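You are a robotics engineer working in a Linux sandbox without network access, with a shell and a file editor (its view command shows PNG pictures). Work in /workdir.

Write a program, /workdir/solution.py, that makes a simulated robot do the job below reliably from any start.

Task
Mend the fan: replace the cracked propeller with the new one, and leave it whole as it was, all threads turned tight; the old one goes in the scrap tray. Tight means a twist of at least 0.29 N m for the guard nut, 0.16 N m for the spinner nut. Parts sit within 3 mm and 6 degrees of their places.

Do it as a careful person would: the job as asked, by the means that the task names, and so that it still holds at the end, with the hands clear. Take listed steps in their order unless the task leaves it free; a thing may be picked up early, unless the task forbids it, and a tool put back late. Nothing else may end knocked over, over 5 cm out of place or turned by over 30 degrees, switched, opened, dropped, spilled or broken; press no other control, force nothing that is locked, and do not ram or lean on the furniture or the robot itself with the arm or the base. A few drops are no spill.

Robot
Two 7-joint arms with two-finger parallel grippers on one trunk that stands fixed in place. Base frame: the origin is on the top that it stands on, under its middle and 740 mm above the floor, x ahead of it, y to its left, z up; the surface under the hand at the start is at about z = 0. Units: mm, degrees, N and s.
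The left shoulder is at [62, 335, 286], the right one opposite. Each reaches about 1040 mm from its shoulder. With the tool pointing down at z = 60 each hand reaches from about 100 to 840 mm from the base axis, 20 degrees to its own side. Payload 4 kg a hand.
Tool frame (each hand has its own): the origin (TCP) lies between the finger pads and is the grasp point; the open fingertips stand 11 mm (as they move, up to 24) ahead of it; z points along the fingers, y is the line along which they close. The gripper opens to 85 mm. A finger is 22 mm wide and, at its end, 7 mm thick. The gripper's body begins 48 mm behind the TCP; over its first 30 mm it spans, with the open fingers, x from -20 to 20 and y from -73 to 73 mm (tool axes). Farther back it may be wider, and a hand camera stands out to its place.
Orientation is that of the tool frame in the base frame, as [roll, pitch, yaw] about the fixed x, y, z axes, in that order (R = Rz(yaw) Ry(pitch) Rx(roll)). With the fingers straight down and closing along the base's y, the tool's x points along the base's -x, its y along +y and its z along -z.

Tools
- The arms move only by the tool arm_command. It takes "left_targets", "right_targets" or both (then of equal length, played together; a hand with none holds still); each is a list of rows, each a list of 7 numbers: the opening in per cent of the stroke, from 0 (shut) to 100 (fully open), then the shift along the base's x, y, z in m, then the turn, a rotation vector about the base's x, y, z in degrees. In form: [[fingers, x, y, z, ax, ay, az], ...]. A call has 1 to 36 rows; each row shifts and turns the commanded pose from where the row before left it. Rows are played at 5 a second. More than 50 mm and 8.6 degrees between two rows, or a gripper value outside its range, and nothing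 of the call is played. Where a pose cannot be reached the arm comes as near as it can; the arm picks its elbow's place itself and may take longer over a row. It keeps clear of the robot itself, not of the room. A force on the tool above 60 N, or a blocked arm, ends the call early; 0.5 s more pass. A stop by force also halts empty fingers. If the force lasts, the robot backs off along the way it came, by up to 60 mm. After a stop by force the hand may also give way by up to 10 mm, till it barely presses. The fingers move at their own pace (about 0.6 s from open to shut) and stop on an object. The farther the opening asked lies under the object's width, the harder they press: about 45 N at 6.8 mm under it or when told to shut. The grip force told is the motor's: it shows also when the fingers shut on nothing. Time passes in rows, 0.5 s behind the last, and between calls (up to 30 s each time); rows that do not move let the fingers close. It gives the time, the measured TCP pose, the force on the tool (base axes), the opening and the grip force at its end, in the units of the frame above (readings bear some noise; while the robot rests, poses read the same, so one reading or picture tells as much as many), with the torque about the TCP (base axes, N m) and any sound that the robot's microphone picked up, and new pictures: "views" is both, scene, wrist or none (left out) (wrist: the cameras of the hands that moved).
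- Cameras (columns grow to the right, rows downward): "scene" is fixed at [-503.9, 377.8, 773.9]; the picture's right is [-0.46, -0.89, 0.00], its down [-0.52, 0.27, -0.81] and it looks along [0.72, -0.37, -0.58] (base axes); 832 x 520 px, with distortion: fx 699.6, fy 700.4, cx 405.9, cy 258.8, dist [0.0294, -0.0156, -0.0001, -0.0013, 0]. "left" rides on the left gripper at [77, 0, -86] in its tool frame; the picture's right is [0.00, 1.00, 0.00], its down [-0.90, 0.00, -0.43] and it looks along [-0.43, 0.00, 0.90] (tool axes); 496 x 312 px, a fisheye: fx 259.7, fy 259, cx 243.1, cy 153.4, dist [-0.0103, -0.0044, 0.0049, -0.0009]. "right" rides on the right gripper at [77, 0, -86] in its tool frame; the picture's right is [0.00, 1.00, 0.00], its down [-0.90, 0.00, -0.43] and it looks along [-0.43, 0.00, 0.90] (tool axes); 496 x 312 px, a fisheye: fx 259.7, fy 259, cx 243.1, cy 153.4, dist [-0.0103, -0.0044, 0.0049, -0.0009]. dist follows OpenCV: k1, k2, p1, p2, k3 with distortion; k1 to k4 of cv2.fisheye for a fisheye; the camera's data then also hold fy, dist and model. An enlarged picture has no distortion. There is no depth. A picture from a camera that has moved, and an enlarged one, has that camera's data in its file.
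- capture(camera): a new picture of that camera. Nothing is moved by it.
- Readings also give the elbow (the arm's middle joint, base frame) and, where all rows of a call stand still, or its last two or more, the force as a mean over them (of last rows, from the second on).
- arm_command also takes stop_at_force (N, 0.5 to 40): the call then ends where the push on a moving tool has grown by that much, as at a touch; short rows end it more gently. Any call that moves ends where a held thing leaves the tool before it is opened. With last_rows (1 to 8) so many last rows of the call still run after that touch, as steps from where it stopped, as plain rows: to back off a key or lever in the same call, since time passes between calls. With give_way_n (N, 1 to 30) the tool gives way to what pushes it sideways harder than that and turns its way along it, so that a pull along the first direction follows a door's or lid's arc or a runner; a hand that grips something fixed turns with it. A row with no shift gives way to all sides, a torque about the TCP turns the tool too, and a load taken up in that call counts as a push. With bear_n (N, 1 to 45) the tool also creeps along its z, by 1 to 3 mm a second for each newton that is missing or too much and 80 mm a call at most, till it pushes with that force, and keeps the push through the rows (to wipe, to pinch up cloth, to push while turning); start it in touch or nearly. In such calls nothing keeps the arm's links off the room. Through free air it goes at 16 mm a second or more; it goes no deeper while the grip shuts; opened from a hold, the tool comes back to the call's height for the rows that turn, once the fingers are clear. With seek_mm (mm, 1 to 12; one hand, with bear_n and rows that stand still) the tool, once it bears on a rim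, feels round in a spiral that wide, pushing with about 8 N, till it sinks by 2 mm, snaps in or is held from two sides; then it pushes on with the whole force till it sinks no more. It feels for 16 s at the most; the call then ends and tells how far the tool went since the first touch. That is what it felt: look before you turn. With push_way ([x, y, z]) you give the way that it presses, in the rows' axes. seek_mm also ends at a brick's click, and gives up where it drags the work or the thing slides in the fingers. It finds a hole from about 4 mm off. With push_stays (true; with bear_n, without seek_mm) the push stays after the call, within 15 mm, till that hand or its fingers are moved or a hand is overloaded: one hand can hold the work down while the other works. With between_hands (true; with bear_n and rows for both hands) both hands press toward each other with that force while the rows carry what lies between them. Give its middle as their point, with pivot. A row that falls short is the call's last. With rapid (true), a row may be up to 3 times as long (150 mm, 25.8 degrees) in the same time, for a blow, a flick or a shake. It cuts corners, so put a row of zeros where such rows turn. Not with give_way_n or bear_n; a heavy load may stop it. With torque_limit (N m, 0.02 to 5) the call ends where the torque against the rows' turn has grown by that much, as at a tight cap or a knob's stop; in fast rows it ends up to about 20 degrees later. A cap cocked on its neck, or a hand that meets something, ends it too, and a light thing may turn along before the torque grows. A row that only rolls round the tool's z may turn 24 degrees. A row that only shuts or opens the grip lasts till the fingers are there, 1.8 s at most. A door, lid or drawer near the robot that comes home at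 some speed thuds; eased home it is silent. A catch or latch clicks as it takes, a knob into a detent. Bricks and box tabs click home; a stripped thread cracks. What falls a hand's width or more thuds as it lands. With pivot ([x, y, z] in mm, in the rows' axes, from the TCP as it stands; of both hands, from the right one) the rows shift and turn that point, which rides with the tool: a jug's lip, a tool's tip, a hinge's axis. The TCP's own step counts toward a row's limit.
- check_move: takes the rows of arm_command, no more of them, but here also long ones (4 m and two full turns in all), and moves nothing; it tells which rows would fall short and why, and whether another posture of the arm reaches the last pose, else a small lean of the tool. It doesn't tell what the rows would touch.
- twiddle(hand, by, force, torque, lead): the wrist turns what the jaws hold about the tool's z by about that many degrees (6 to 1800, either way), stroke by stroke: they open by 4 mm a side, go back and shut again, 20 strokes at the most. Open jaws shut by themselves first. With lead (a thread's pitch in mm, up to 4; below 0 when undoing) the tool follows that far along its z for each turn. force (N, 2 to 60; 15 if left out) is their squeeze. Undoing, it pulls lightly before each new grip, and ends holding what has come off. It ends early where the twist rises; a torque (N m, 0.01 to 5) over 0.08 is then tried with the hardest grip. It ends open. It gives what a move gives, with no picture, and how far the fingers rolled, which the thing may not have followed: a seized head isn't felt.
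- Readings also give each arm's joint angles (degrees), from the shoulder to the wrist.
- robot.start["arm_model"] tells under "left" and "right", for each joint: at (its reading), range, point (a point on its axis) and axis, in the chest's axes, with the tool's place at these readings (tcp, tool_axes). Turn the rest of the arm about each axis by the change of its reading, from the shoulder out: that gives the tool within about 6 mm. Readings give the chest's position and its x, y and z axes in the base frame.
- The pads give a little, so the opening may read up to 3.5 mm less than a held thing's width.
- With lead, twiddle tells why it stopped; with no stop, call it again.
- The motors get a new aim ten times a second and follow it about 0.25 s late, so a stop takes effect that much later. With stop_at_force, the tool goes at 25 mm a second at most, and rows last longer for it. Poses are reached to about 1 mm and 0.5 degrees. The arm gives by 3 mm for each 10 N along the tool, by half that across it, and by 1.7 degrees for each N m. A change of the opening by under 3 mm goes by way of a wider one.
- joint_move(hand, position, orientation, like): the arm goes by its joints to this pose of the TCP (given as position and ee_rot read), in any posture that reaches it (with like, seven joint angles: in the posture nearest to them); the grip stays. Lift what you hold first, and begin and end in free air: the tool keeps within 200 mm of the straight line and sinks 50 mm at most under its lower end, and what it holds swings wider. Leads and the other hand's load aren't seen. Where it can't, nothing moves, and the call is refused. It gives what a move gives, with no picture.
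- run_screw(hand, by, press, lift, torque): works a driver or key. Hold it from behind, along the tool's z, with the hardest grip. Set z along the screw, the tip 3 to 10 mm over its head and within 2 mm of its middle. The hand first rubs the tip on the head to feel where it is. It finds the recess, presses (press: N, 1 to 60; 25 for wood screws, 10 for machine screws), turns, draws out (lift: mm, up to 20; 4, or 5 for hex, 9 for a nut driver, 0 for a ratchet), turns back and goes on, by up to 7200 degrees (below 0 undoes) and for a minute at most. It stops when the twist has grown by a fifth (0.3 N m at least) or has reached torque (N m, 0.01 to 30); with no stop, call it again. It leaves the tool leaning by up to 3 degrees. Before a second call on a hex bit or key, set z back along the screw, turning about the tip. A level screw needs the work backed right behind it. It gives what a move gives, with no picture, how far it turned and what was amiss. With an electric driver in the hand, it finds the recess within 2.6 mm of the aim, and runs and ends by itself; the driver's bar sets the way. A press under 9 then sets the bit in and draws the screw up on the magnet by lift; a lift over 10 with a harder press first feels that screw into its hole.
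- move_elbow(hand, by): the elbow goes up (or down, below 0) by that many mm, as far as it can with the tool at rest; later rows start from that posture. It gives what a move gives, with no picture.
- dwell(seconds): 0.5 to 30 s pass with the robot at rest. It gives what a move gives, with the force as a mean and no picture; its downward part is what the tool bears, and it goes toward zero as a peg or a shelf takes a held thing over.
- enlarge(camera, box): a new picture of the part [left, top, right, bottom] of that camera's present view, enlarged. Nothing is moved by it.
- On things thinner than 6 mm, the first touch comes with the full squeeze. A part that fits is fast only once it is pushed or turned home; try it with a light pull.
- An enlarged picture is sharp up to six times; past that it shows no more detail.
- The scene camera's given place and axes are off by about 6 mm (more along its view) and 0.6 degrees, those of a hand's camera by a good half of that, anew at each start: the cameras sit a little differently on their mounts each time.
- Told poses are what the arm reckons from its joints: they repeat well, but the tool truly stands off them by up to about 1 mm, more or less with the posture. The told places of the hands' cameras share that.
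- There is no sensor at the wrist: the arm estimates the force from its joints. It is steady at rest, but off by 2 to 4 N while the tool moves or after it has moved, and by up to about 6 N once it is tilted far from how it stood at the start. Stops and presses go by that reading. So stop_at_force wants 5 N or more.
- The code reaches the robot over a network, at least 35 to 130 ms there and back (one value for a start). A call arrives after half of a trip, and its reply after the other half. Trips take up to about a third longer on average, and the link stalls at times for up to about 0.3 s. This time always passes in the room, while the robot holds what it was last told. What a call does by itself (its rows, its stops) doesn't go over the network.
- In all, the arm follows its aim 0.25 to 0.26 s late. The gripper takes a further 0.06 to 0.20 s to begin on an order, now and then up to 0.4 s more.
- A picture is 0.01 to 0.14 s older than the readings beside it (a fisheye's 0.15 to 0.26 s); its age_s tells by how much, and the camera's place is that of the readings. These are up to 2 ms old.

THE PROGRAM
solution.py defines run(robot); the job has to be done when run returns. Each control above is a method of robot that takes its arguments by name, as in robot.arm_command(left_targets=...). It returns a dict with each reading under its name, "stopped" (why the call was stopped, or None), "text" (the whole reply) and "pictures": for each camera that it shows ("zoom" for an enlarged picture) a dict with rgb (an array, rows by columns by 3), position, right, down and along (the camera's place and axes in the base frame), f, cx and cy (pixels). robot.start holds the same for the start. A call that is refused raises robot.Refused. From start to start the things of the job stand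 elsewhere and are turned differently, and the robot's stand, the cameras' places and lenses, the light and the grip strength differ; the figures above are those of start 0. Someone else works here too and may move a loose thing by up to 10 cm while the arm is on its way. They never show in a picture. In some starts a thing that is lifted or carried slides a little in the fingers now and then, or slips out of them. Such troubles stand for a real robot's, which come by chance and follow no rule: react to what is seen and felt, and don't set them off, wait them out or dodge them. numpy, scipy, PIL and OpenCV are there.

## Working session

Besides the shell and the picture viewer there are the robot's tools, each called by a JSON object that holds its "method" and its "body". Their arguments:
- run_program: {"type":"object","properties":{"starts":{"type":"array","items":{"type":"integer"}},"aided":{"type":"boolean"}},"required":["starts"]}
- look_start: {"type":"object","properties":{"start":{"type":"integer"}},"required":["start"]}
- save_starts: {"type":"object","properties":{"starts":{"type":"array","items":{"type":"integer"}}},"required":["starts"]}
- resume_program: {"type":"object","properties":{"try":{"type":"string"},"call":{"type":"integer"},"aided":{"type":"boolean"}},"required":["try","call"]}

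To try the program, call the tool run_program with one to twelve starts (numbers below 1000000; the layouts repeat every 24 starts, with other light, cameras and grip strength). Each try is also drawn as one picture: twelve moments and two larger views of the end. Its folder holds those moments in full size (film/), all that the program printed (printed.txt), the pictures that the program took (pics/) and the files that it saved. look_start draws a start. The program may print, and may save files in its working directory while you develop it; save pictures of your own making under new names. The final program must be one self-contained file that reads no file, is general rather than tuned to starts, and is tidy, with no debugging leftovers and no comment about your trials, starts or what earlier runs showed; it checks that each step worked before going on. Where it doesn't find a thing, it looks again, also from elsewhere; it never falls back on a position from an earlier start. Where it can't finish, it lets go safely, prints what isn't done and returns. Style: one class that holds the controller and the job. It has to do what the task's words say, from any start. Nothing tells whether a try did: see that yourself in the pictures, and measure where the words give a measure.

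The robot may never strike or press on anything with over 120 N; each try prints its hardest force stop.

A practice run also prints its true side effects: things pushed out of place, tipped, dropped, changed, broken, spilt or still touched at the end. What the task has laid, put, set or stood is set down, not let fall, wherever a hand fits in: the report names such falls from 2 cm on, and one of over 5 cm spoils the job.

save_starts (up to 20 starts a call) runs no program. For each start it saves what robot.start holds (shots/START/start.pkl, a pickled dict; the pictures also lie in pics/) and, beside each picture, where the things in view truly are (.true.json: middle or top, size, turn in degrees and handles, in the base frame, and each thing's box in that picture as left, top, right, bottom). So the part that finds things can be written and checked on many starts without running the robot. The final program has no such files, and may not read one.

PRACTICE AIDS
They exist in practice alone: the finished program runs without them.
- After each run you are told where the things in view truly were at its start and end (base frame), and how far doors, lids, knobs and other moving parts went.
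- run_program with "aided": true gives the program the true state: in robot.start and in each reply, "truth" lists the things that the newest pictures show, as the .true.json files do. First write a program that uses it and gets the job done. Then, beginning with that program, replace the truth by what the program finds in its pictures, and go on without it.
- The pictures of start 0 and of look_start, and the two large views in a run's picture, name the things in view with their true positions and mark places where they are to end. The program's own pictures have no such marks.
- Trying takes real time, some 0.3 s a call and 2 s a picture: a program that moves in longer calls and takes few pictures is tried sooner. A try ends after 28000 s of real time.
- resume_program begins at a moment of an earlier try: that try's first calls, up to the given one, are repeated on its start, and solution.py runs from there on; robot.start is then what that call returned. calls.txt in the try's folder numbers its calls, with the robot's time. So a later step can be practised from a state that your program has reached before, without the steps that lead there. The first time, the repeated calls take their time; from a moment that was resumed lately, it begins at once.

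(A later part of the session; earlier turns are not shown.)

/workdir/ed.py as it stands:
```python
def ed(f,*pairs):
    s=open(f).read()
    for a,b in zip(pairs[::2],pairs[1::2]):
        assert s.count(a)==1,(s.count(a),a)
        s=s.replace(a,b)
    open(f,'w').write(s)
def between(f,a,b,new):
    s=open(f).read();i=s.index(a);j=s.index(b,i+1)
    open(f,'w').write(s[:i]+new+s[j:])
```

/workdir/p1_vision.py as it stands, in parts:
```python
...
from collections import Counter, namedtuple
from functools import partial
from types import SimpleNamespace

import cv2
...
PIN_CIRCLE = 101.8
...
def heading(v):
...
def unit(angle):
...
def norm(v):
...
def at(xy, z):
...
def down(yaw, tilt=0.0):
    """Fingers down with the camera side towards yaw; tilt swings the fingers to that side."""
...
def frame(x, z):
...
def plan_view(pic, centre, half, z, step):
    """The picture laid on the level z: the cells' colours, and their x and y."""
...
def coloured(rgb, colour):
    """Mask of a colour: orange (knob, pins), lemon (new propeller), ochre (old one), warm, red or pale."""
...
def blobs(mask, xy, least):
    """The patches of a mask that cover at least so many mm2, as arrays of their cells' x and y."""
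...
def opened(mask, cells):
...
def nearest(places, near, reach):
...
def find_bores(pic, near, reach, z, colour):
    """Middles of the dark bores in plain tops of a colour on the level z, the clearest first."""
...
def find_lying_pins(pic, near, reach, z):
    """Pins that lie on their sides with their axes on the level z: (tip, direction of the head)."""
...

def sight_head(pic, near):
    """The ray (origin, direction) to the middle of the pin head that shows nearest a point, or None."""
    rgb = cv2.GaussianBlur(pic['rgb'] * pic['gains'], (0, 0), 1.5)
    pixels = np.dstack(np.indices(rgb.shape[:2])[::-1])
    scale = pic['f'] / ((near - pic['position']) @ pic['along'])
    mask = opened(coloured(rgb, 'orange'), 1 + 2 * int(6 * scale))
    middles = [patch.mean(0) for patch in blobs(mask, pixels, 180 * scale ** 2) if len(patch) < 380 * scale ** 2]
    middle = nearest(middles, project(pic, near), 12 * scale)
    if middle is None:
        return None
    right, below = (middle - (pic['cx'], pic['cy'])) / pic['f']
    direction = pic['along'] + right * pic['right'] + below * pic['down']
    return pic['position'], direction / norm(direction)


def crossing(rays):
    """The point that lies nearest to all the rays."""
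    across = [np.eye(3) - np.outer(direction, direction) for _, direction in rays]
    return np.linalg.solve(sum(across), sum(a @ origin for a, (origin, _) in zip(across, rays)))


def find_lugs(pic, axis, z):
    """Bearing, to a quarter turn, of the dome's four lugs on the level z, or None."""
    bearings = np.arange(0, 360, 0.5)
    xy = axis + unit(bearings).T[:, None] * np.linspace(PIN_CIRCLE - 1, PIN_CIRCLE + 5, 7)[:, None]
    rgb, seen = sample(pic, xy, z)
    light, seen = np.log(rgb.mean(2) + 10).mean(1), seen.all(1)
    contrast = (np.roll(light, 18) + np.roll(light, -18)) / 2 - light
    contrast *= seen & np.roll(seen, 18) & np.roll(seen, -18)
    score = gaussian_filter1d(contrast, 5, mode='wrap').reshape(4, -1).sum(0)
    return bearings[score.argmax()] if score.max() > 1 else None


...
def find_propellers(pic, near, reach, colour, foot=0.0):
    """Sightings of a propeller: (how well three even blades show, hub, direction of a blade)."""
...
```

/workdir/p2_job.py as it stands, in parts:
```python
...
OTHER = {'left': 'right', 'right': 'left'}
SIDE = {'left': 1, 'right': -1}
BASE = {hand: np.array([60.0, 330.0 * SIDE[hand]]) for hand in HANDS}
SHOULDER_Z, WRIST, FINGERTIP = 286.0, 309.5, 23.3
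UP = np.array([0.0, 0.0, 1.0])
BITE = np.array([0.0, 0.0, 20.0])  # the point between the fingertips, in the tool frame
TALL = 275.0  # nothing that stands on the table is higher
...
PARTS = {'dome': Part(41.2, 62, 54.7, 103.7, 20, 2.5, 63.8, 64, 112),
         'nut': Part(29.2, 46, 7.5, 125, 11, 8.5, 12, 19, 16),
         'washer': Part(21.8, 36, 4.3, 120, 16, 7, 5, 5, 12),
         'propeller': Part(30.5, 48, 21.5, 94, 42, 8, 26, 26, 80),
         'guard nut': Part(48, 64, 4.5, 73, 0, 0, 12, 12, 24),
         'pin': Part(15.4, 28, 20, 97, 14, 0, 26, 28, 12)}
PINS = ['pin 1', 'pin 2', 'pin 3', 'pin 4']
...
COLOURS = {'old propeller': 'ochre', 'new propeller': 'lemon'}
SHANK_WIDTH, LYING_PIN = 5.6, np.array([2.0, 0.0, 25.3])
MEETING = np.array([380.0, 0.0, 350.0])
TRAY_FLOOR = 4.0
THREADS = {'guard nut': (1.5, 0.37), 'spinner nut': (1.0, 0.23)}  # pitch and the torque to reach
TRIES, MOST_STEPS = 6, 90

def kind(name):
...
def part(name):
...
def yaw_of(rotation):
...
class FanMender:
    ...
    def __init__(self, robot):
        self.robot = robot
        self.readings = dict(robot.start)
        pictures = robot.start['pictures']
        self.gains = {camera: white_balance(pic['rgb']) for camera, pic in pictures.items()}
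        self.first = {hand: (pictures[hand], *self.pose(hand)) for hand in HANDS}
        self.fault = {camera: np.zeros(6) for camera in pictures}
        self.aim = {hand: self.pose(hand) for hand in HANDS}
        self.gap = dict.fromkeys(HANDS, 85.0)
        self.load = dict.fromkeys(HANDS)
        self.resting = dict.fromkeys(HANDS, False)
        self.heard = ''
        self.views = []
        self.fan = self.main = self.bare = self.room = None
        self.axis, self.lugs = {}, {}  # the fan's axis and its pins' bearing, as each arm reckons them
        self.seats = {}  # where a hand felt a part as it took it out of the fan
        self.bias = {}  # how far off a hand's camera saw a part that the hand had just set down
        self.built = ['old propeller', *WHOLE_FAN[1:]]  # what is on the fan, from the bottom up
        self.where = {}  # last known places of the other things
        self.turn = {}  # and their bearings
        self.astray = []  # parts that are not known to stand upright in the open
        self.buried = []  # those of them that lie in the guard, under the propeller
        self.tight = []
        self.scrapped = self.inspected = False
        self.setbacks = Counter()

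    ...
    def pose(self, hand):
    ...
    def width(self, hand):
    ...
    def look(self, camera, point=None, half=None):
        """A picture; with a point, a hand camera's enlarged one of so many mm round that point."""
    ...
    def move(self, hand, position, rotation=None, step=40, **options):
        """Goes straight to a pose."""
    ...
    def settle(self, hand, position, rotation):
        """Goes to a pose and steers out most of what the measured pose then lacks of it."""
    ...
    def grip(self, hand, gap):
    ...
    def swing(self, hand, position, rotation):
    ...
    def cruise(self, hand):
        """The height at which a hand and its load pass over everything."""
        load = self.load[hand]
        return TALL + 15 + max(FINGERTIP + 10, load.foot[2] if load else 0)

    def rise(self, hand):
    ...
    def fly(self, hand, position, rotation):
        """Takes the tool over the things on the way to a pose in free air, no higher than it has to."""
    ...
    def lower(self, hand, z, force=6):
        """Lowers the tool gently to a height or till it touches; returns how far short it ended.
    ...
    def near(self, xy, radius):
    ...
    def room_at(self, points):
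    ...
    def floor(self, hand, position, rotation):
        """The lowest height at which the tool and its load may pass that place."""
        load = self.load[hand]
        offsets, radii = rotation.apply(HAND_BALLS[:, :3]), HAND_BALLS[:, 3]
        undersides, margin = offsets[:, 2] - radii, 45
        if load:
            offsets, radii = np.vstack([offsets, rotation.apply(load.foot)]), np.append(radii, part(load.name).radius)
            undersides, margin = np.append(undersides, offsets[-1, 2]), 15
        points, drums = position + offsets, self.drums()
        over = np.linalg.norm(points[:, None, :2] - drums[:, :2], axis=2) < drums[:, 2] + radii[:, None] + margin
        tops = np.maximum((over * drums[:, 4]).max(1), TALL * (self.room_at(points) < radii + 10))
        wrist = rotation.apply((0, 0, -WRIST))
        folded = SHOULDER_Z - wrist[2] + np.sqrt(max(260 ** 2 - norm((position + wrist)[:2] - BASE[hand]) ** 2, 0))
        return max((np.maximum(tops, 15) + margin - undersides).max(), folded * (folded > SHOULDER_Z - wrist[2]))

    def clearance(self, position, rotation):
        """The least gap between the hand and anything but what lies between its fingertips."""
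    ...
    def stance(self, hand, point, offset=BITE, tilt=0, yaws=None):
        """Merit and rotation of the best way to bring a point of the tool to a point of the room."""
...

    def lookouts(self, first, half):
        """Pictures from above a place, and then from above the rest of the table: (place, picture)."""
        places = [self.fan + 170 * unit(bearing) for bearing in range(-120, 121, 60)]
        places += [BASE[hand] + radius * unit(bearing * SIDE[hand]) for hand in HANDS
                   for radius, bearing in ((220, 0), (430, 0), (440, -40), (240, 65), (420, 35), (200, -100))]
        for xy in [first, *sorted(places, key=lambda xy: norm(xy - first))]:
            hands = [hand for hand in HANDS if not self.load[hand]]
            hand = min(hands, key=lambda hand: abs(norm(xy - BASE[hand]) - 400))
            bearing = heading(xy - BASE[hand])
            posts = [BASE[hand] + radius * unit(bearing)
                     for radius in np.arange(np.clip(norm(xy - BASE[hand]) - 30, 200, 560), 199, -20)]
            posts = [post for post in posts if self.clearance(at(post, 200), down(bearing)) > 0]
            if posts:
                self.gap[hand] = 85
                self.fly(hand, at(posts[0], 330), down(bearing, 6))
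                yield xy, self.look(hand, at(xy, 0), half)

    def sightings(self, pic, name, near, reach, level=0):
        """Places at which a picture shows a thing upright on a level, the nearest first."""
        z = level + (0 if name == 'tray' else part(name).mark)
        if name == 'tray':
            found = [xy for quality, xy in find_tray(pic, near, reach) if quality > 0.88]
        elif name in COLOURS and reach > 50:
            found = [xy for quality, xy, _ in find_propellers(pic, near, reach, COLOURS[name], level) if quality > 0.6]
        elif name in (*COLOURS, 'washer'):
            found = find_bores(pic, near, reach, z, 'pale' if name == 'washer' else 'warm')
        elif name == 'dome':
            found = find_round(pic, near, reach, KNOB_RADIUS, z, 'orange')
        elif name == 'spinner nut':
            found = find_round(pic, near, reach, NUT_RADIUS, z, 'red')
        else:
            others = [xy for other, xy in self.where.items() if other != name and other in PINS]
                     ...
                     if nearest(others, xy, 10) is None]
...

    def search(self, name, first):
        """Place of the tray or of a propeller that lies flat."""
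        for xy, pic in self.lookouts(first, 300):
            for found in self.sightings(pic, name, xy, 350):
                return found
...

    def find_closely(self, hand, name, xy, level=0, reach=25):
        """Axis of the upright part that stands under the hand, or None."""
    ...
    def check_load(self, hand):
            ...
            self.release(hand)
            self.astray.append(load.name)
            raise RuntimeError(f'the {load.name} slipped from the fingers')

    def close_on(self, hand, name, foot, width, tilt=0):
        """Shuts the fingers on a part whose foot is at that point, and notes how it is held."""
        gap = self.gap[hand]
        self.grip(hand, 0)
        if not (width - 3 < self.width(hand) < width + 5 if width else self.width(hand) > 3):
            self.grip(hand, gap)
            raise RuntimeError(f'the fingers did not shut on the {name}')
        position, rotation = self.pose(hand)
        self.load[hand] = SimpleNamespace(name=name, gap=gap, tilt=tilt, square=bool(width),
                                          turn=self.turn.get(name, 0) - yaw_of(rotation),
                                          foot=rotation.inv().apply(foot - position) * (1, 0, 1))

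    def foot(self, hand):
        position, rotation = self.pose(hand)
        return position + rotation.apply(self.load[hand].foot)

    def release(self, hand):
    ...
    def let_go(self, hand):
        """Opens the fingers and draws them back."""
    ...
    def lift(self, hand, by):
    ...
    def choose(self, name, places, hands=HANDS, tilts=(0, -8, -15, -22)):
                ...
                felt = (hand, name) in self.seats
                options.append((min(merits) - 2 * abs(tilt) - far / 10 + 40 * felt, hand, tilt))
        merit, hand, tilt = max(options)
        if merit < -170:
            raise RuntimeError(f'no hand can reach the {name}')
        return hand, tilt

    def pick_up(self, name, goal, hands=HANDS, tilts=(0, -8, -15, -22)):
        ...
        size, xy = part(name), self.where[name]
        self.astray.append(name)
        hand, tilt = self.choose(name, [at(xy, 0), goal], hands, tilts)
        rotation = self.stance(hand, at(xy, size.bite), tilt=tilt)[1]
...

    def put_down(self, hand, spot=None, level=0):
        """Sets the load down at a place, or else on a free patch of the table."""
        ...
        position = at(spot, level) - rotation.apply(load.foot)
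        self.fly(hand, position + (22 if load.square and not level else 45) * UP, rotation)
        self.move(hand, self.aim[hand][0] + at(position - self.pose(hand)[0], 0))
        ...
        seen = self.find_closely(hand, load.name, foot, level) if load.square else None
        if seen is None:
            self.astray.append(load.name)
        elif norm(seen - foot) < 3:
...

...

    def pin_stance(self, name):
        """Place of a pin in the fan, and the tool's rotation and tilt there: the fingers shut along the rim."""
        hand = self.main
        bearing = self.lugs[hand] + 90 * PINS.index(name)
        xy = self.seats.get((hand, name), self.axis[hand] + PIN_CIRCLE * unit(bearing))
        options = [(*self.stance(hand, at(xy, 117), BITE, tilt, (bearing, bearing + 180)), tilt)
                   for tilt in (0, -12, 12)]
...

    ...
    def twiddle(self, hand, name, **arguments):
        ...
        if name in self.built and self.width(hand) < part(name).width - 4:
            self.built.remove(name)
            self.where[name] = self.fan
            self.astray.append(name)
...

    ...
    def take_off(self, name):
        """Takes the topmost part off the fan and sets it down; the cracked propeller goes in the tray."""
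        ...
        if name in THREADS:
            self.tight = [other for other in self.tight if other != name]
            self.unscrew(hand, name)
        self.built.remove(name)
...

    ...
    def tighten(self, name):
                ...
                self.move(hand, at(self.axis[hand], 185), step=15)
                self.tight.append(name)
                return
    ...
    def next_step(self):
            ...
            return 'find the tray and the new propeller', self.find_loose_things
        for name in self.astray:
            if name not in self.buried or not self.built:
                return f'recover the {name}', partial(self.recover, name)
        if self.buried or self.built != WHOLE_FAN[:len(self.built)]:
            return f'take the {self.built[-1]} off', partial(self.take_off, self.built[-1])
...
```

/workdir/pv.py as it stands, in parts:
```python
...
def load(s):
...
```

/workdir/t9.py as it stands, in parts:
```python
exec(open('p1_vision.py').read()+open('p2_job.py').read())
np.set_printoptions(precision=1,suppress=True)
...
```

View /workdir/start0/pics/000_scene.png

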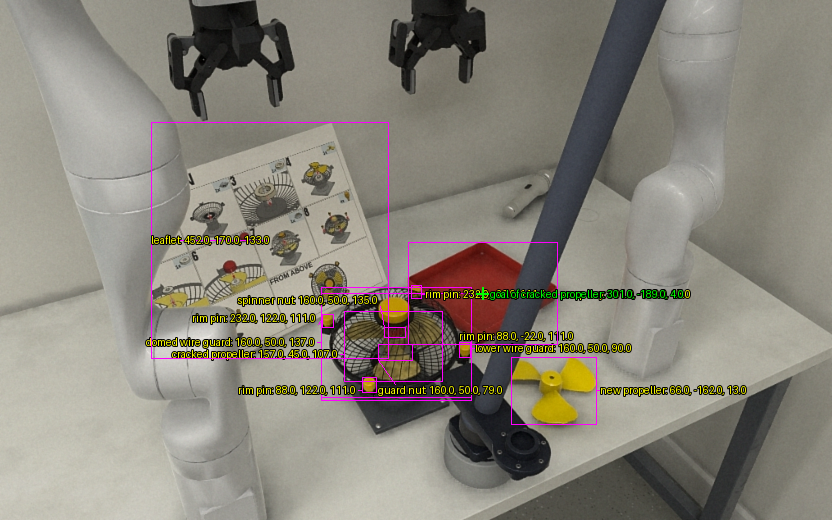

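```bash
cd /workdir && ls runs/022_start54 | grep -v look | head -50; cat runs/022_start54/printed.txt | head -30; ls shots | head -30; python3 -c "
import json,glob
f=sorted(glob.glob('shots/*/pics/*scene.true.json'))[0]
print(f); print(open(f).read()[:3500])"
```

```text
calls.txt
film
film.png
log.txt
pics
printed.txt
solution.py
state0000.pkl
state0011.pkl
state0019.pkl
state0029.pkl
state0056.pkl
state0085.pkl
state0112.pkl
state0141.pkl
state0152.pkl
lift the dome off: the dome slipped from the fingers
unscrew the spinner nut: the fingers met something above the spinner nut
unscrew the spinner nut: the fingers met something above the spinner nut
unscrew the spinner nut: the fingers met something above the spinner nut
unscrew the spinner nut: the fingers met something above the spinner nut
Not done: unscrew the spinner nut; take the washer off; put the cracked propeller in the tray; tighten the guard nut; fit the new propeller; fit the washer; screw the spinner nut on; fit the dome; push pin 1 in; push pin 2 in; push pin 3 in; push pin 4 in
calls 181 pics 15 t 347.4
0
1
10
11
12
13
14
15
16
17
18
19
2
20
21
22
23
3
4
5
6
7
8
9
shots/0/pics/000_scene.true.json
{"time_s": 0.0, "things": [{"name": "lower wire guard", "centre": [160.0, 50.0, 90.0], "size": [184.0, 184.0, 40.0], "yaw": -90.0, "tilt": 0, "foot_top_z": [70.0, 110.0], "box": [321, 293, 471, 400]}, {"name": "new propeller", "centre": [66.0, -162.0, 13.0], "size": [134.0, 140.0, 26.0], "yaw": 22.0, "tilt": 0, "foot_top_z": [0.0, 26.0], "box": [511, 357, 596, 424]}, {"name": "domed wire guard", "centre": [160.0, 50.0, 137.0], "size": [184.0, 184.0, 65.0], "yaw": -90.0, "tilt": 0, "foot_top_z": [104.0, 169.0], "box": [321, 287, 471, 397]}, {"name": "guard nut", "centre": [160.0, 50.0, 79.0], "size": [48.0, 46.0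, 12.0], "yaw": -90.0, "tilt": 0, "foot_top_z": [73.0, 85.0], "box": [378, 344, 412, 360]}, {"name": "spinner nut", "centre": [160.0, 50.0, 135.0], "size": [30.0, 30.0, 18.0], "yaw": -90.0, "tilt": 0, "foot_top_z": [125.0, 144.0], "box": [384, 327, 405, 337]}, {"name": "rim pin", "centre": [232.0, -22.0, 111.0], "size": [16.0, 16.0, 27.0], "yaw": -90.0, "tilt": 0, "foot_top_z": [97.0, 124.0], "box": [411, 285, 421, 298]}, {"name": "rim pin", "centre": [232.0, 122.0, 111.0], "size": [16.0, 16.0, 27.0], "yaw": -90.0, "tilt": 0, "foot_top_z": [97.0, 124.0], "box": [322, 314, 333, 327]}, {"name": "rim pin", "centre": [88.0, 122.0, 111.0], "size": [16.0, 16.0, 27.0], "yaw": -90.0, "tilt": 0, "foot_top_z": [97.0, 124.0], "box": [362, 377, 376, 392]}, {"name": "rim pin", "centre": [88.0, -22.0, 111.0], "size": [16.0, 16.0, 27.0], "yaw": -90.0, "tilt": 0, "foot_top_z": [97.0, 124.0], "box": [459, 342, 470, 357]}, {"name": "cracked propeller", "centre": [157.0, 45.0, 107.0], "size": [134.0, 140.0, 26.0], "yaw": -90.0, "tilt": 0, "foot_top_z": [94.0, 120.0], "box": [344, 311, 442, 381]}, {"name": "scrap", "top": [301.0, -189.0, 4.0], "size": [184.0, 184.0], "yaw": -78.0}, {"name": "leaflet", "centre": [452.0, 170.0, 133.0], "size": [420.0, 193.0, 265.0], "yaw": -78.0, "tilt": 0, "foot_top_z": [0.0, 265.0], "box": [151, 122, 388, 358]}, {"name": "scrap tray", "centre": [301.0, -189.0, 15.0], "size": [190.0, 190.0, 30.0], "yaw": -78.0, "tilt": 0, "foot_top_z": [0.0, 30.0], "box": [408, 242, 557, 344]}]}
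```

```bash
cd /workdir && grep -nE "enlarge|=====" runs/022_start57/log.txt | cut -c1-110 | head -70
```

```text
1:===== find the fan wall 96893 t 0
18:===== gauge the left hand wall 96929 t 17.6
32:===== gauge the right hand wall 96954 t 32.7
47:===== find the tray and the new propeller wall 96981 t 52.7
48:===== pull pin 1 wall 96985 t 52.7
53:35 enlarge left pull_pin>head_under>look>look pic 12
80:===== pull pin 2 wall 97059 t 109.3
86:63 enlarge left pull_pin>head_under>look>look pic 13
114:===== pull pin 3 wall 97120 t 164.4
120:92 enlarge left pull_pin>head_under>look>look pic 14
126:96 enlarge left pull_pin>head_under>look>look pic 15
132:100 enlarge left pull_pin>head_under>look>look pic 16
138:104 enlarge left pull_pin>head_under>look>look pic 17
165:===== pull pin 4 wall 97206 t 235.1
171:132 enlarge left pull_pin>head_under>look>look pic 18
198:===== lift the dome off wall 97271 t 292.5
216:171 enlarge left put_down>find_closely>look>look pic 19
219:===== unscrew the spinner nut wall 97311 t 328.2
245:196 enlarge left put_down>find_closely>look>look pic 20
248:===== take the washer off wall 97638 t 580.0
265:212 enlarge left put_down>find_closely>look>look pic 21
268:===== put the cracked propeller in the tray wall 97674 t 612.4
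293:===== tighten the guard nut wall 97721 t 653.4
304:===== fit the new propeller wall 97751 t 681.0
308:246 enlarge left pick_up>find_closely>look>look pic 23
311:248 enlarge left pick_up>find_closely>look>look pic 24
328:===== fit the washer wall 97783 t 708.9
332:266 enlarge left pick_up>find_closely>look>look pic 25
347:===== screw the spinner nut on wall 97816 t 738.3
351:282 enlarge left pick_up>find_closely>look>look pic 26
380:===== fit the dome wall 98057 t 946.8
384:312 enlarge left pick_up>find_closely>look>look pic 27
400:===== push pin 1 in wall 98097 t 979.3
406:330 enlarge right push_pin>pick_up_pin>look>look pic 29
418:340 enlarge left logged>push_pin>look>look pic 30
421:342 enlarge left logged>push_pin>look>look pic 31
433:351 enlarge right push_pin>pick_up_pin>look>look pic 32
446:362 enlarge left logged>push_pin>look>look pic 33
449:364 enlarge left logged>push_pin>look>look pic 34
461:373 enlarge right push_pin>pick_up_pin>look>look pic 35
473:383 enlarge left logged>push_pin>look>look pic 36
476:385 enlarge left logged>push_pin>look>look pic 37
488:394 enlarge right push_pin>pick_up_pin>look>look pic 38
501:405 enlarge left logged>push_pin>look>look pic 39
504:407 enlarge left logged>push_pin>look>look pic 40
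```

```bash
cd /workdir && R=runs/022_start57; python3 mont.py v/a.png 4 330 $R/look012.png $R/look019.png $R/look020.png $R/look021.png $R/look024.png $R/look029.png $R/look030.png $R/look031.png; python3 -c "
import cv2; print(cv2.imread('runs/022_start57/look012.png').shape, cv2.imread('runs/022_start57/look022.png').shape)"; grep -m3 '^      \*' $R/log.txt | cut -c1-400
```

```text
(496, 496, 3) (312, 496, 3)
      * new pro [-17, -164, 13] 5 t0 | thrust  [160, -50, 123] -90 t0 | domed w [160, -50, 137] -90 t0 | spinner [160, -50, 135] -90 t0 | rim pin [232, -122, 111] -90 t0 | rim pin [232, 22, 111] -90 t0 | rim pin [88, 22, 111] -90 t0 | rim pin [88, -122, 111] -90 t0 | cracked [157, -55, 107] -90 t0 | scrap t [308, -333, 15] -118 t0
      * new pro [-17, -164, 13] 5 t0 | thrust  [160, -50, 123] -90 t0 | domed w [160, -50, 137] -90 t0 | spinner [160, -50, 135] -90 t0 | rim pin [232, -122, 111] -90 t0 | rim pin [232, 22, 111] -90 t0 | rim pin [88, 22, 111] -90 t0 | rim pin [88, -122, 111] -90 t0 | cracked [157, -55, 107] -90 t0 | scrap t [308, -333, 15] -118 t0
      * new pro [-17, -164, 13] 5 t0 | thrust  [160, -50, 123] -90 t0 | domed w [160, -50, 137] -90 t0 | spinner [160, -50, 135] -90 t0 | rim pin [232, -122, 111] -90 t0 | rim pin [232, 22, 111] -90 t0 | rim pin [88, 22, 111] -90 t0 | rim pin [88, -122, 111] -90 t0 | cracked [157, -55, 107] -90 t0 | scrap t [308, -333, 15] -118 t0
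```

View /workdir/v/a.png

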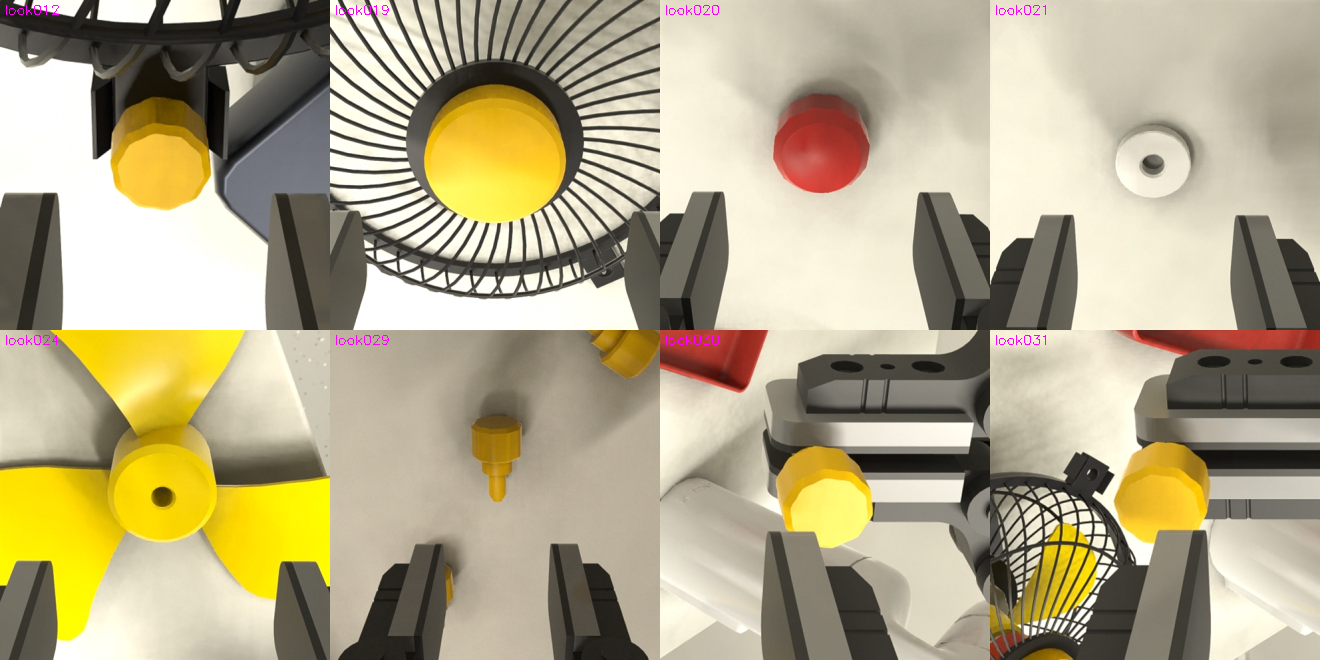

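```bash
cd /workdir && grep -ho 'rim pin \[[^]]*\] [-0-9]* t[0-9]*' runs/022_*/log.txt runs/020_*/log.txt | sed -E 's/.*, ([-0-9]+)\] [-0-9]+ (t[0-9]+)/\1 \2/' | sort | uniq -c | sort -k1nr | head -20; sed -n '/push pin 1 in/,/push pin 2 in/p' runs/022_start57/log.txt | grep -E "load|bias" | head; grep -n "" runs/022_start57/log.txt | sed -n '70,79p' | cut -c1-250
```

```text
    648 111 t0
    508 8 t90
     28 111 t2
     25 111 t1
     13 6 t70
     12 362 t44
     10 10 t69
      7 10 t70
      6 361 t44
      6 362 t45
      5 114 t1
      5 14 t180
      4 111 t3
      4 362 t43
      2 360 t46
      2 361 t43
      2 361 t45
      2 362 t48
      2 363 t44
      1 115 t2
   load pin 1 [ 2.21 -0.   25.1 ] foot [ 355.31 -569.61    0.  ]
   bias {'dome': array([ 1.33, -1.08, -0.  ]), 'spinner nut': array([ 1.26, -0.42, -0.  ]), 'washer': array([1.85, 0.22, 0.  ])}
   load pin 1 [ 1.97  0.   24.7 ] foot [ 336.43 -584.97    0.  ]
   bias {'dome': array([ 1.33, -1.08, -0.  ]), 'spinner nut': array([ 1.26, -0.42, -0.  ]), 'washer': array([1.85, 0.22, 0.  ])}
   load pin 1 [ 1.52 -0.   25.21] foot [ 335.93 -584.5     0.  ]
   bias {'dome': array([ 1.33, -1.08, -0.  ]), 'spinner nut': array([ 1.26, -0.42, -0.  ]), 'washer': array([1.85, 0.22, 0.  ])}
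   load pin 1 [ 1.63 -0.   25.2 ] foot [ 335.64 -583.09    0.  ]
   bias {'dome': array([ 1.33, -1.08, -0.  ]), 'spinner nut': array([ 1.26, -0.42, -0.  ]), 'washer': array([1.85, 0.22, 0.  ])}
70:49 t=91.3 arm_com l logged>pull_pin>let_go>grip  p [379.7, 29.6, 380.0] r [135.1, -0.2, -0.1] F [-1.5, 0.9, 2.2] w 28.4 q [5, 5, -10, 105, -47, 65, 4]  
71:50 t=92.9 arm_com l logged>pull_pin>let_go>move  p [379.9, 60.9, 412.3] r [135.1, -0.2, -0.1] F [-1.8, 0.9, 1.8] w 28.4 q [1, 3, -8, 101, -46, 74, 4]  
72:51 t=95.5 arm_com l put_down>fly>rest>swing  p [340.8, 330.0, 430.7] r [179.7, 0.0, 0.2] F [-0.3, -0.7, 2.2] w 28.4 q [-4, -4, -3, 88, 0, 96, 1]  
73:52 t=100.7 arm_com r put_down>put_down>fly>swing  p [353.2, -567.6, 322.0] r [-179.9, -0.1, -38.9] F [-0.5, 0.6, 0.2] w 5.6 q [-11, 10, 34, 94, -6, 78, 7]  
74:53 t=102.8 arm_com r put_down>put_down>fly>move  p [352.8, -567.3, 69.7] r [-179.9, -0.1, -38.9] F [-0.9, -0.7, -0.8] w 5.6 q [-21, 32, 26, 119, -24, 34, 25]  
75:54 t=103.8 arm_com r pull_pin>put_down>put_down>move  p [353.0, -569.4, 69.9] r [-179.9, -0.1, -38.8] F [0.8, -0.9, -1.3] w 5.6 q [-21, 32, 26, 119, -24, 34, 25]  
76:55 t=106.5 arm_com r put_down>put_down>lower>move {'stop_at_force': 6} p [353.4, -569.2, 25.1] r [-179.9, -0.1, -38.9] F [1.0, -0.4, -0.7] w 5.6 q [-25, 38, 20, 120, -29, 27, 28]  
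77:56 t=107.7 arm_com r put_down>put_down>let_go>grip  p [353.4, -569.2, 25.2] r [-179.9, -0.1, -38.9] F [0.6, 0.3, -0.1] w 28.1 q [-25, 38, 20, 120, -29, 27, 28]  
78:57 t=109.3 arm_com r put_down>put_down>let_go>move  p [353.5, -569.5, 70.0] r [-179.9, -0.1, -38.8] F [-0.8, -0.7, -1.1] w 28.1 q [-21, 32, 25, 119, -24, 34, 24]  
79:   bias {}
```

```bash
cd /workdir && cp p2_job.py p2_v3a.py && python3 - <<'E'
from ed import *
between('p1_vision.py','def sight_head','def crossing','''def find_lumps(pic, near, reach, z, size, colour):
    """Middles, on the level z, of the patches of a colour that are about so wide, whatever their shape."""
    step = size / 16
    rgb, xy = plan_view(pic, near, reach + 1.5 * size, z, step)
    mask = opened(~opened(~coloured(rgb, colour), 3), 9)
    middles = [patch.mean(0) for patch in blobs(mask, xy, 0.4 * size ** 2) if len(patch) * step ** 2 < 1.9 * size ** 2]
    return [middle for middle in middles if norm(middle - near) <= reach]


''')
between('p1_vision.py','def crossing','def find_lugs','''def crossing(rays):
    """The point that lies nearest to lines of sight, each given by two points, and its distance from them."""
    across = [np.eye(3) - np.outer(end - start, end - start) / norm(end - start) ** 2 for start, end in rays]
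    point = np.linalg.solve(sum(across), sum(a @ start for a, (start, _) in zip(across, rays)))
    return point, max(norm(a @ (point - start)) for a, (start, _) in zip(across, rays))


''')
f='p2_job.py'
ed(f,"SHANK_WIDTH, LYING_PIN = 5.6, np.array([2.0, 0.0, 25.3])\nMEETING = np.array([380.0, 0.0, 350.0])\n",
"SHANK_WIDTH = 5.6\nLYING_PIN = np.array([2.0, 0.0, 25.3])  # the table under its tip, in the frame of the tool that takes its shank\nMEETING = np.array([380.0, 0.0, 350.0])  # where one hand passes it to the other\n",
"        self.astray = []  # parts that are not known to stand upright in the open\n        self.buried = []  # those of them that lie in the guard, under the propeller\n        self.tight = []\n",
"        self.astray = set()  # parts that are not known to stand upright in the open\n        self.buried = set()  # those of them that may lie in the guard, under the propeller\n        self.last_found = {}  # where a search for a part ended\n        self.tight = set()\n",
"            self.astray.append(load.name)\n            raise","            self.astray.add(load.name)\n            raise",
"        self.astray.append(name)\n        hand, tilt = self.choose","        self.astray.add(name)\n        hand, tilt = self.choose",
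"            self.astray.append(load.name)\n        elif","            self.astray.add(load.name)\n        elif",
"            self.astray.append(name)\n            raise RuntimeError(f'the {name} is no longer","            self.astray.add(name)\n            raise RuntimeError(f'the {name} is no longer",
"            self.tight = [other for other in self.tight if other != name]\n","            self.tight.discard(name)\n",
"self.tight.append(name)","self.tight.add(name)",
"        self.built.remove(name)\n        self.lift(hand, size.entry + 8)","        self.built = [other for other in self.built if other != name]\n        self.astray.discard(name)\n        self.lift(hand, size.entry + 8)",
"""        for name in self.astray:
            if name not in self.buried or not self.built:
                return f'recover the {name}', partial(self.recover, name)
        if self.buried or self.built""","""        for name in sorted(self.astray - self.buried if self.built else self.astray):
            return f'recover the {name}', partial(self.recover, name)
        if self.astray or self.built""",
# rough loads
"""            undersides, margin = np.append(undersides, offsets[-1, 2]), 15
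""","""            undersides, margin = np.append(undersides, offsets[-1, 2] - load.sag), 15
""",
"""        return TALL + 15 + max(FINGERTIP + 10, load.foot[2] if load else 0)""","""        return TALL + 15 + max(FINGERTIP + 10, load.foot[2] + load.sag if load else 0)""",
)
between(f,'    def close_on','    def foot','''    def close_on(self, hand, name, foot, width, tilt=0):
        """Shuts the fingers on a part whose foot is at that point, and notes how it is held.

        With no width to expect, the part is taken anyhow and may hang lower than its foot.
        """
        gap = self.gap[hand]
        self.grip(hand, 0)
        if not (width - 3 < self.width(hand) < width + 5 if width else self.width(hand) > 4):
            self.grip(hand, gap)
            raise RuntimeError(f'the fingers did not shut on the {name}')
        position, rotation = self.pose(hand)
        self.load[hand] = SimpleNamespace(name=name, gap=gap, tilt=tilt, sag=0 if width else 10 + part(name).radius / 2,
                                          turn=self.turn.get(name, 0) - yaw_of(rotation),
                                          foot=rotation.inv().apply(foot - position) * (1, 0, 1))

''')
between(f,'        self.fly(hand, position + (22 if load.square','        if seen is None:\n            self.astray.add(load.name)','''        self.fly(hand, position + ((45 if level else 22) + load.sag) * UP, rotation)
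        self.move(hand, self.aim[hand][0] + at(position - self.pose(hand)[0], 0))
        if self.lower(hand, position[2] - 8 - load.sag, 12 if load.sag else 6) > 20 + 2 * load.sag:
            self.bare &= ~self.near(spot, part(load.name).radius + 30)
            raise RuntimeError(f'something is in the way of the {load.name}')
        self.let_go(hand)
        foot = self.where[load.name]
        seen = None if load.sag else self.find_closely(hand, load.name, foot, level)
''')
between(f,'    def lookouts','    def sightings','''    def lookouts(self, first):
        """Takes a hand above a place, and then above the rest of the table: (hand, place)."""
        places = [self.fan + 170 * unit(bearing) for bearing in range(-150, 151, 60)]
        places += [BASE[hand] + radius * unit(bearing * SIDE[hand]) for hand in HANDS
                   for radius, bearing in ((220, 0), (430, 0), (440, -40), (240, 65), (420, 35), (200, -100))]
        for xy in [first, *sorted(places, key=lambda xy: norm(xy - first))]:
            hand = min(HANDS, key=lambda hand: abs(norm(xy - BASE[hand]) - 400))
            bearing = heading(xy - BASE[hand])
            posts = [BASE[hand] + radius * unit(bearing)
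                     for radius in np.arange(np.clip(norm(xy - BASE[hand]) - 30, 200, 560), 199, -20)]
            posts = [post for post in posts if self.clearance(at(post, 200), down(bearing)) > 0]
            if posts:
                self.rise(hand)
                self.gap[hand] = 85
                self.fly(hand, at(posts[0], 330), down(bearing, 6))
                yield hand, xy

''')
ed(f,"""        for xy, pic in self.lookouts(first, 300):
            for found in self.sightings(pic, name, xy, 350):""","""        for hand, xy in self.lookouts(first):
            for found in self.sightings(self.look(hand, at(xy, 0), 300), name, xy, 350):""")
ed(f,"#RESCUE\n",'''    # Parts that have slipped or been moved

    def marks(self, pic, name, near, reach, z):
        """Points on the level z at which a picture may show the middle of a part, however it lies."""
        if name in COLOURS:
            found = [xy for _, xy, _ in find_propellers(pic, near, reach, COLOURS[name], z - 13)]
        elif name == 'washer':
            found = find_bores(pic, near, reach, z, 'pale')
        else:
            found = find_lumps(pic, near, reach, z, part(name).width, 'red' if name == 'spinner nut' else 'orange')
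        return [at(xy, z) for xy in found]

    def may_be(self, name, point):
        """Whether a thing seen at a point can be the part, rather than its like or something else."""
        others = [xy for other, xy in self.where.items()
                  if other not in (name, 'tray', *self.astray) and kind(other) == kind(name) and point[2] < 40]
        if name in PINS and point[2] > 105:
            others += [self.pin_place(pin) for pin in PINS if pin in self.built]
        covered = self.built and norm(point[:2] - self.fan) < 90 and 50 < point[2] < 118
        return (-12 < point[2] < 220 and self.room_at(point[None])[0] + (point[2] < 22) > 0 and not covered
                and nearest(others, point[:2], part(name).radius) is None)

    def locate(self, name):
        """Looks for a part from two sides at a time: the hand that saw it and its middle, or None."""
        size = part(name)
        for hand, xy in self.lookouts(self.where[name]):
            position, rotation = self.aim[hand]
            aside = max((position + rotation.apply((0, step, 0)) for step in (-110, 110)),
                        key=lambda place: self.clearance(place, rotation))
            pics, rays = [], []
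            for place in (position, aside):
                self.move(hand, place)
                pics.append(self.look(hand, at(xy, 40), 110 + size.radius))
                rays.append([(pics[-1]['position'], mark) for level in (0, 100)
                             for mark in self.marks(pics[-1], name, xy, 170, level + size.bite)])
                if not rays[-1]:
                    break
            crossings = [crossing(pair) for pair in product(*rays)]
            for point, miss in sorted(crossings, key=lambda crossed: crossed[1]):
                if miss < 1 + size.radius / 25 and self.may_be(name, point):
                    closer = [(pic['position'], mark) for pic in pics
                              for mark in self.marks(pic, name, point[:2], 5 + size.radius / 8, point[2])[:1]]
                    if len(closer) == 2:
                        return hand, crossing(closer)[0]
        return None

    def fetch(self, name, point, tumble=0):
        """Takes a part as it lies and sets it down in the open, tipped over by the tumble."""
        size = part(name)
        neighbour = min(self.fan, self.where['tray'], key=lambda xy: norm(xy - point[:2]))
        yaws = (heading(point[:2] - neighbour) + 35 * self.setbacks[f'recover the {name}']
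                + np.array([0, 180, -25, 25, 155, 205]))
        options = [(*self.stance(hand, point, BITE, tilt, yaws), hand, tilt)
                   for hand in HANDS for tilt in ((-30,) if tumble else (0, -20, -35, 45))]
        merit, rotation, hand, tilt = max(
            options, key=lambda option: option[0] - abs(option[3]) / 3 - norm(point[:2] - BASE[option[2]]) / 40)
        if merit < CRAMPED:
            raise RuntimeError(f'no hand can reach the {name}')
        position = at(point, max(point[2] + 8 * (name in COLOURS), 4.5 + abs(tilt) / 8)) - rotation.apply(BITE)
        back = rotation.apply((0, 0, -50 - 2 * abs(tilt)))
        self.gap[hand] = min(size.gap + 22, 85)
        self.rise(hand)
        self.fly(hand, position + back, rotation)
        self.settle(hand, position + back, rotation)
        try:
            if not self.move(hand, self.aim[hand][0] - back, step=5, stop_at_force=8):
                self.move(hand, self.aim[hand][0] + 2 * back / norm(back))
            self.close_on(hand, name, self.pose(hand)[0] + rotation.apply(BITE) - size.bite * UP, 0,
                          min(tilt + tumble, 35))
        finally:
            self.move(hand, position + back, step=10)
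        self.put_down(hand)

    def take_by_shank(self, name, hand, tip, head):
        """Picks up a lying pin, with its head towards the hand's camera."""
        rotation = down(head)
        self.gap[hand] = PARTS['pin'].gap
        self.fly(hand, at(tip, 45) - rotation.apply(LYING_PIN), rotation)
        found = find_lying_pins(self.look(hand, at(tip, 6), 50), tip, 15, 5)
        if not found:
            raise RuntimeError(f'the {name} does not lie where it did')
        tip, rotation = at(found[0][0], 0), down(found[0][1])
        position = tip - rotation.apply(LYING_PIN)
        self.settle(hand, position + 22 * UP, rotation)
        self.lower(hand, position[2])
        self.settle(hand, position, rotation)
        self.close_on(hand, name, tip, SHANK_WIDTH)
        self.lift(hand, 15)

    def stand_up(self, name, giver):
        """Passes a pin that is held by its shank to the other hand, which takes its head and stands it up."""
        taker = OTHER[giver]
        along, across = (np.array([0, side * SIDE[giver], -1]) / np.sqrt(2) for side in (1, -1))
        offered, taking = frame(-along, across), frame((1, 0, 0), along)
        self.load[giver].sag = 20
        self.fly(giver, MEETING - offered.apply(LYING_PIN - (0, 0, 8.5)), offered)
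        position = MEETING + at(self.axis[taker] - self.axis[giver], 0) - (PARTS['pin'].bite + BITE[2]) * along
        self.settle(giver, MEETING - offered.apply(LYING_PIN - (0, 0, 8.5)), offered)
        self.gap[taker] = 34
        self.swing(taker, position - 70 * along, taking)
        try:
            self.settle(taker, position - 20 * along, taking)
            self.move(taker, self.aim[taker][0] + 20 * along, step=10)
            self.close_on(taker, name, position + (PARTS['pin'].bite + BITE[2]) * along, PARTS['pin'].width)
        except RuntimeError:
            self.move(taker, position - 70 * along)
            raise
        self.let_go(giver)
        self.astray.discard(name)
        self.put_down(taker)

    def recover(self, name):
        """Finds a stray part and takes it one step nearer to standing upright in the open."""
        size, sighting = part(name), self.locate(name)
        if sighting is None:
            if name in ('washer', 'spinner nut'):
                self.buried.add(name)
            raise RuntimeError(f'the {name} is not in sight')
        hand, point = sighting
        xy, level = point[:2], point[2] - size.bite
        fresh = norm(xy - self.last_found.get(name, (0, 0))) > 5
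        self.where[name] = self.last_found[name] = xy
        self.buried.discard(name)
        seat, slack = self.pin_place(name) if name in PINS else self.fan, 4 + size.radius / 10
        if fresh and norm(xy - seat) < slack and abs(level - size.seat - 2) < slack + 2:
            return self.take_off(name)
        pic = self.look(hand, point, 45)
        if fresh and abs(level) < slack + 2 and self.sightings(pic, name, xy, slack + 5):
            return self.astray.remove(name)
        lying = find_lying_pins(pic, xy, 30, 5) if name in PINS and point[2] < 16 else []
        for tip, head in lying[:fresh]:
            merit, giver = max((self.stance(hand, at(tip, 0), LYING_PIN, yaws=[head])[0], hand) for hand in HANDS)
            if merit > 0 and norm(xy - self.where['tray']) > 140:
                self.take_by_shank(name, giver, tip, head)
                return self.stand_up(name, giver)
        in_the_open = point[2] < 20 and self.stance(hand, point)[0] > 10 and norm(xy - self.where['tray']) > 140
        return self.fetch(name, point, 65 if in_the_open and not lying and name in (*PINS, 'spinner nut') else 0)

''')
ed(f,"TRIES, MOST_STEPS = 6, 90","CRAMPED = -50  # the least merit of a stance that may be tried\nTRIES, MOST_STEPS = 6, 90",
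"""    def pin_stance(self, name):""",'''    def pin_place(self, name):
        reckoned = self.axis[self.main] + PIN_CIRCLE * unit(self.lugs[self.main] + 90 * PINS.index(name))
        return self.seats.get((self.main, name), reckoned)

    def pin_stance(self, name):''',
"""        hand = self.main
        bearing = self.lugs[hand] + 90 * PINS.index(name)
        xy = self.seats.get((hand, name), self.axis[hand] + PIN_CIRCLE * unit(bearing))
""","""        hand, xy = self.main, self.pin_place(name)
        bearing = self.lugs[hand] + 90 * PINS.index(name)
""",
"""                options.append((min(merits) - 2 * abs(tilt) - far / 10 + 40 * felt, hand, tilt))
        merit, hand, tilt = max(options)
        if merit < -170:
            raise RuntimeError(f'no hand can reach the {name}')
        return hand, tilt
""","""                if min(merits) > CRAMPED:
                    options.append((min(merits) - 2 * abs(tilt) - far / 10 + 40 * felt, hand, tilt))
        if not options:
            raise RuntimeError(f'no hand can reach the {name}')
        return max(options)[1:]
""")
ed('p1_vision.py',"from functools import partial\n","from functools import partial\nfrom itertools import product\n")
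E
cat t9.py; cat t10.py | head -30
```

```text
exec(open('p1_vision.py').read()+open('p2_job.py').read())
np.set_printoptions(precision=1,suppress=True)
m=FanMender.__new__(FanMender); m.room=np.full(TABLE.shape[:2],500.); m.seats={}
for fan in ((160,50),(160,-150),(160,150),(160,-50),(190,-100)):
    m.fan=np.array(fan,float); m.main=max(HANDS,key=lambda h:norm(m.fan-BASE[h])); m.axis=dict.fromkeys(HANDS,m.fan); m.lugs=dict.fromkeys(HANDS,44.8)
    for k in range(1,5):
        xy,r,t=m.pin_stance(m.main,f'pin {k}'); print(fan,m.main,xy,round(heading(r.apply((1,0,0)))),t,round(m.clearance(at(xy,117)-r.apply(BITE),r)))
for fan,xy in (((160,50),(47,-195)),((160,50),(21,-173)),((160,50),(109,-160)),((160,50),(-16,-170)),((160,-150),(51,-520)),((160,-150),(138,-540))):
    m.fan=np.array(fan,float); h,t=m.choose('new propeller',[at(xy,0),at(fan,94)]); me,r=m.stance(h,at(xy,21.5),BITE,t)
    print(fan,xy,h,t,round(heading(r.apply((1,0,0)))),round(m.clearance(at(xy,21.5)-r.apply(BITE),r)))
from pv import *
from mont import mont
TABLE=grid((0,0),1000,5.0)
ims=[]
for d in sorted(glob.glob('runs/02[02]_*')):
    cnt=np.zeros(TABLE.shape[:2]); 
    for n in (2,3,4,5,6,9):
        cnt+=bare_table(look(d,n),TABLE)
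    import re
    fan=[float(v) for v in re.search(r'fit \[.*?\] \[(.*?)\]',open(d+'/log.txt').read()).group(1).split()]
    im=np.dstack([(cnt>0)*120+cnt*20]*3).astype(np.uint8)
    P=lambda x,y:(int((x+1000)/5),int((y+1000)/5))
    cv2.circle(im,P(*fan),22,(0,0,255),1)
    for y in (330,-330,0): cv2.circle(im,P(60*(y!=0),y),10,(255,0,0),1)
    cv2.rectangle(im,P(-100,fan[1]-700),P(620,fan[1]+800),(0,255,0),1)
    im=np.ascontiguousarray(im[:,160:350].transpose(1,0,2)[::-1,::-1]); cv2.putText(im,d[-7:],(4,14),0,.45,(255,0,255),1); ims.append(im)
mont(ims,'v/c.png',4,440)
```

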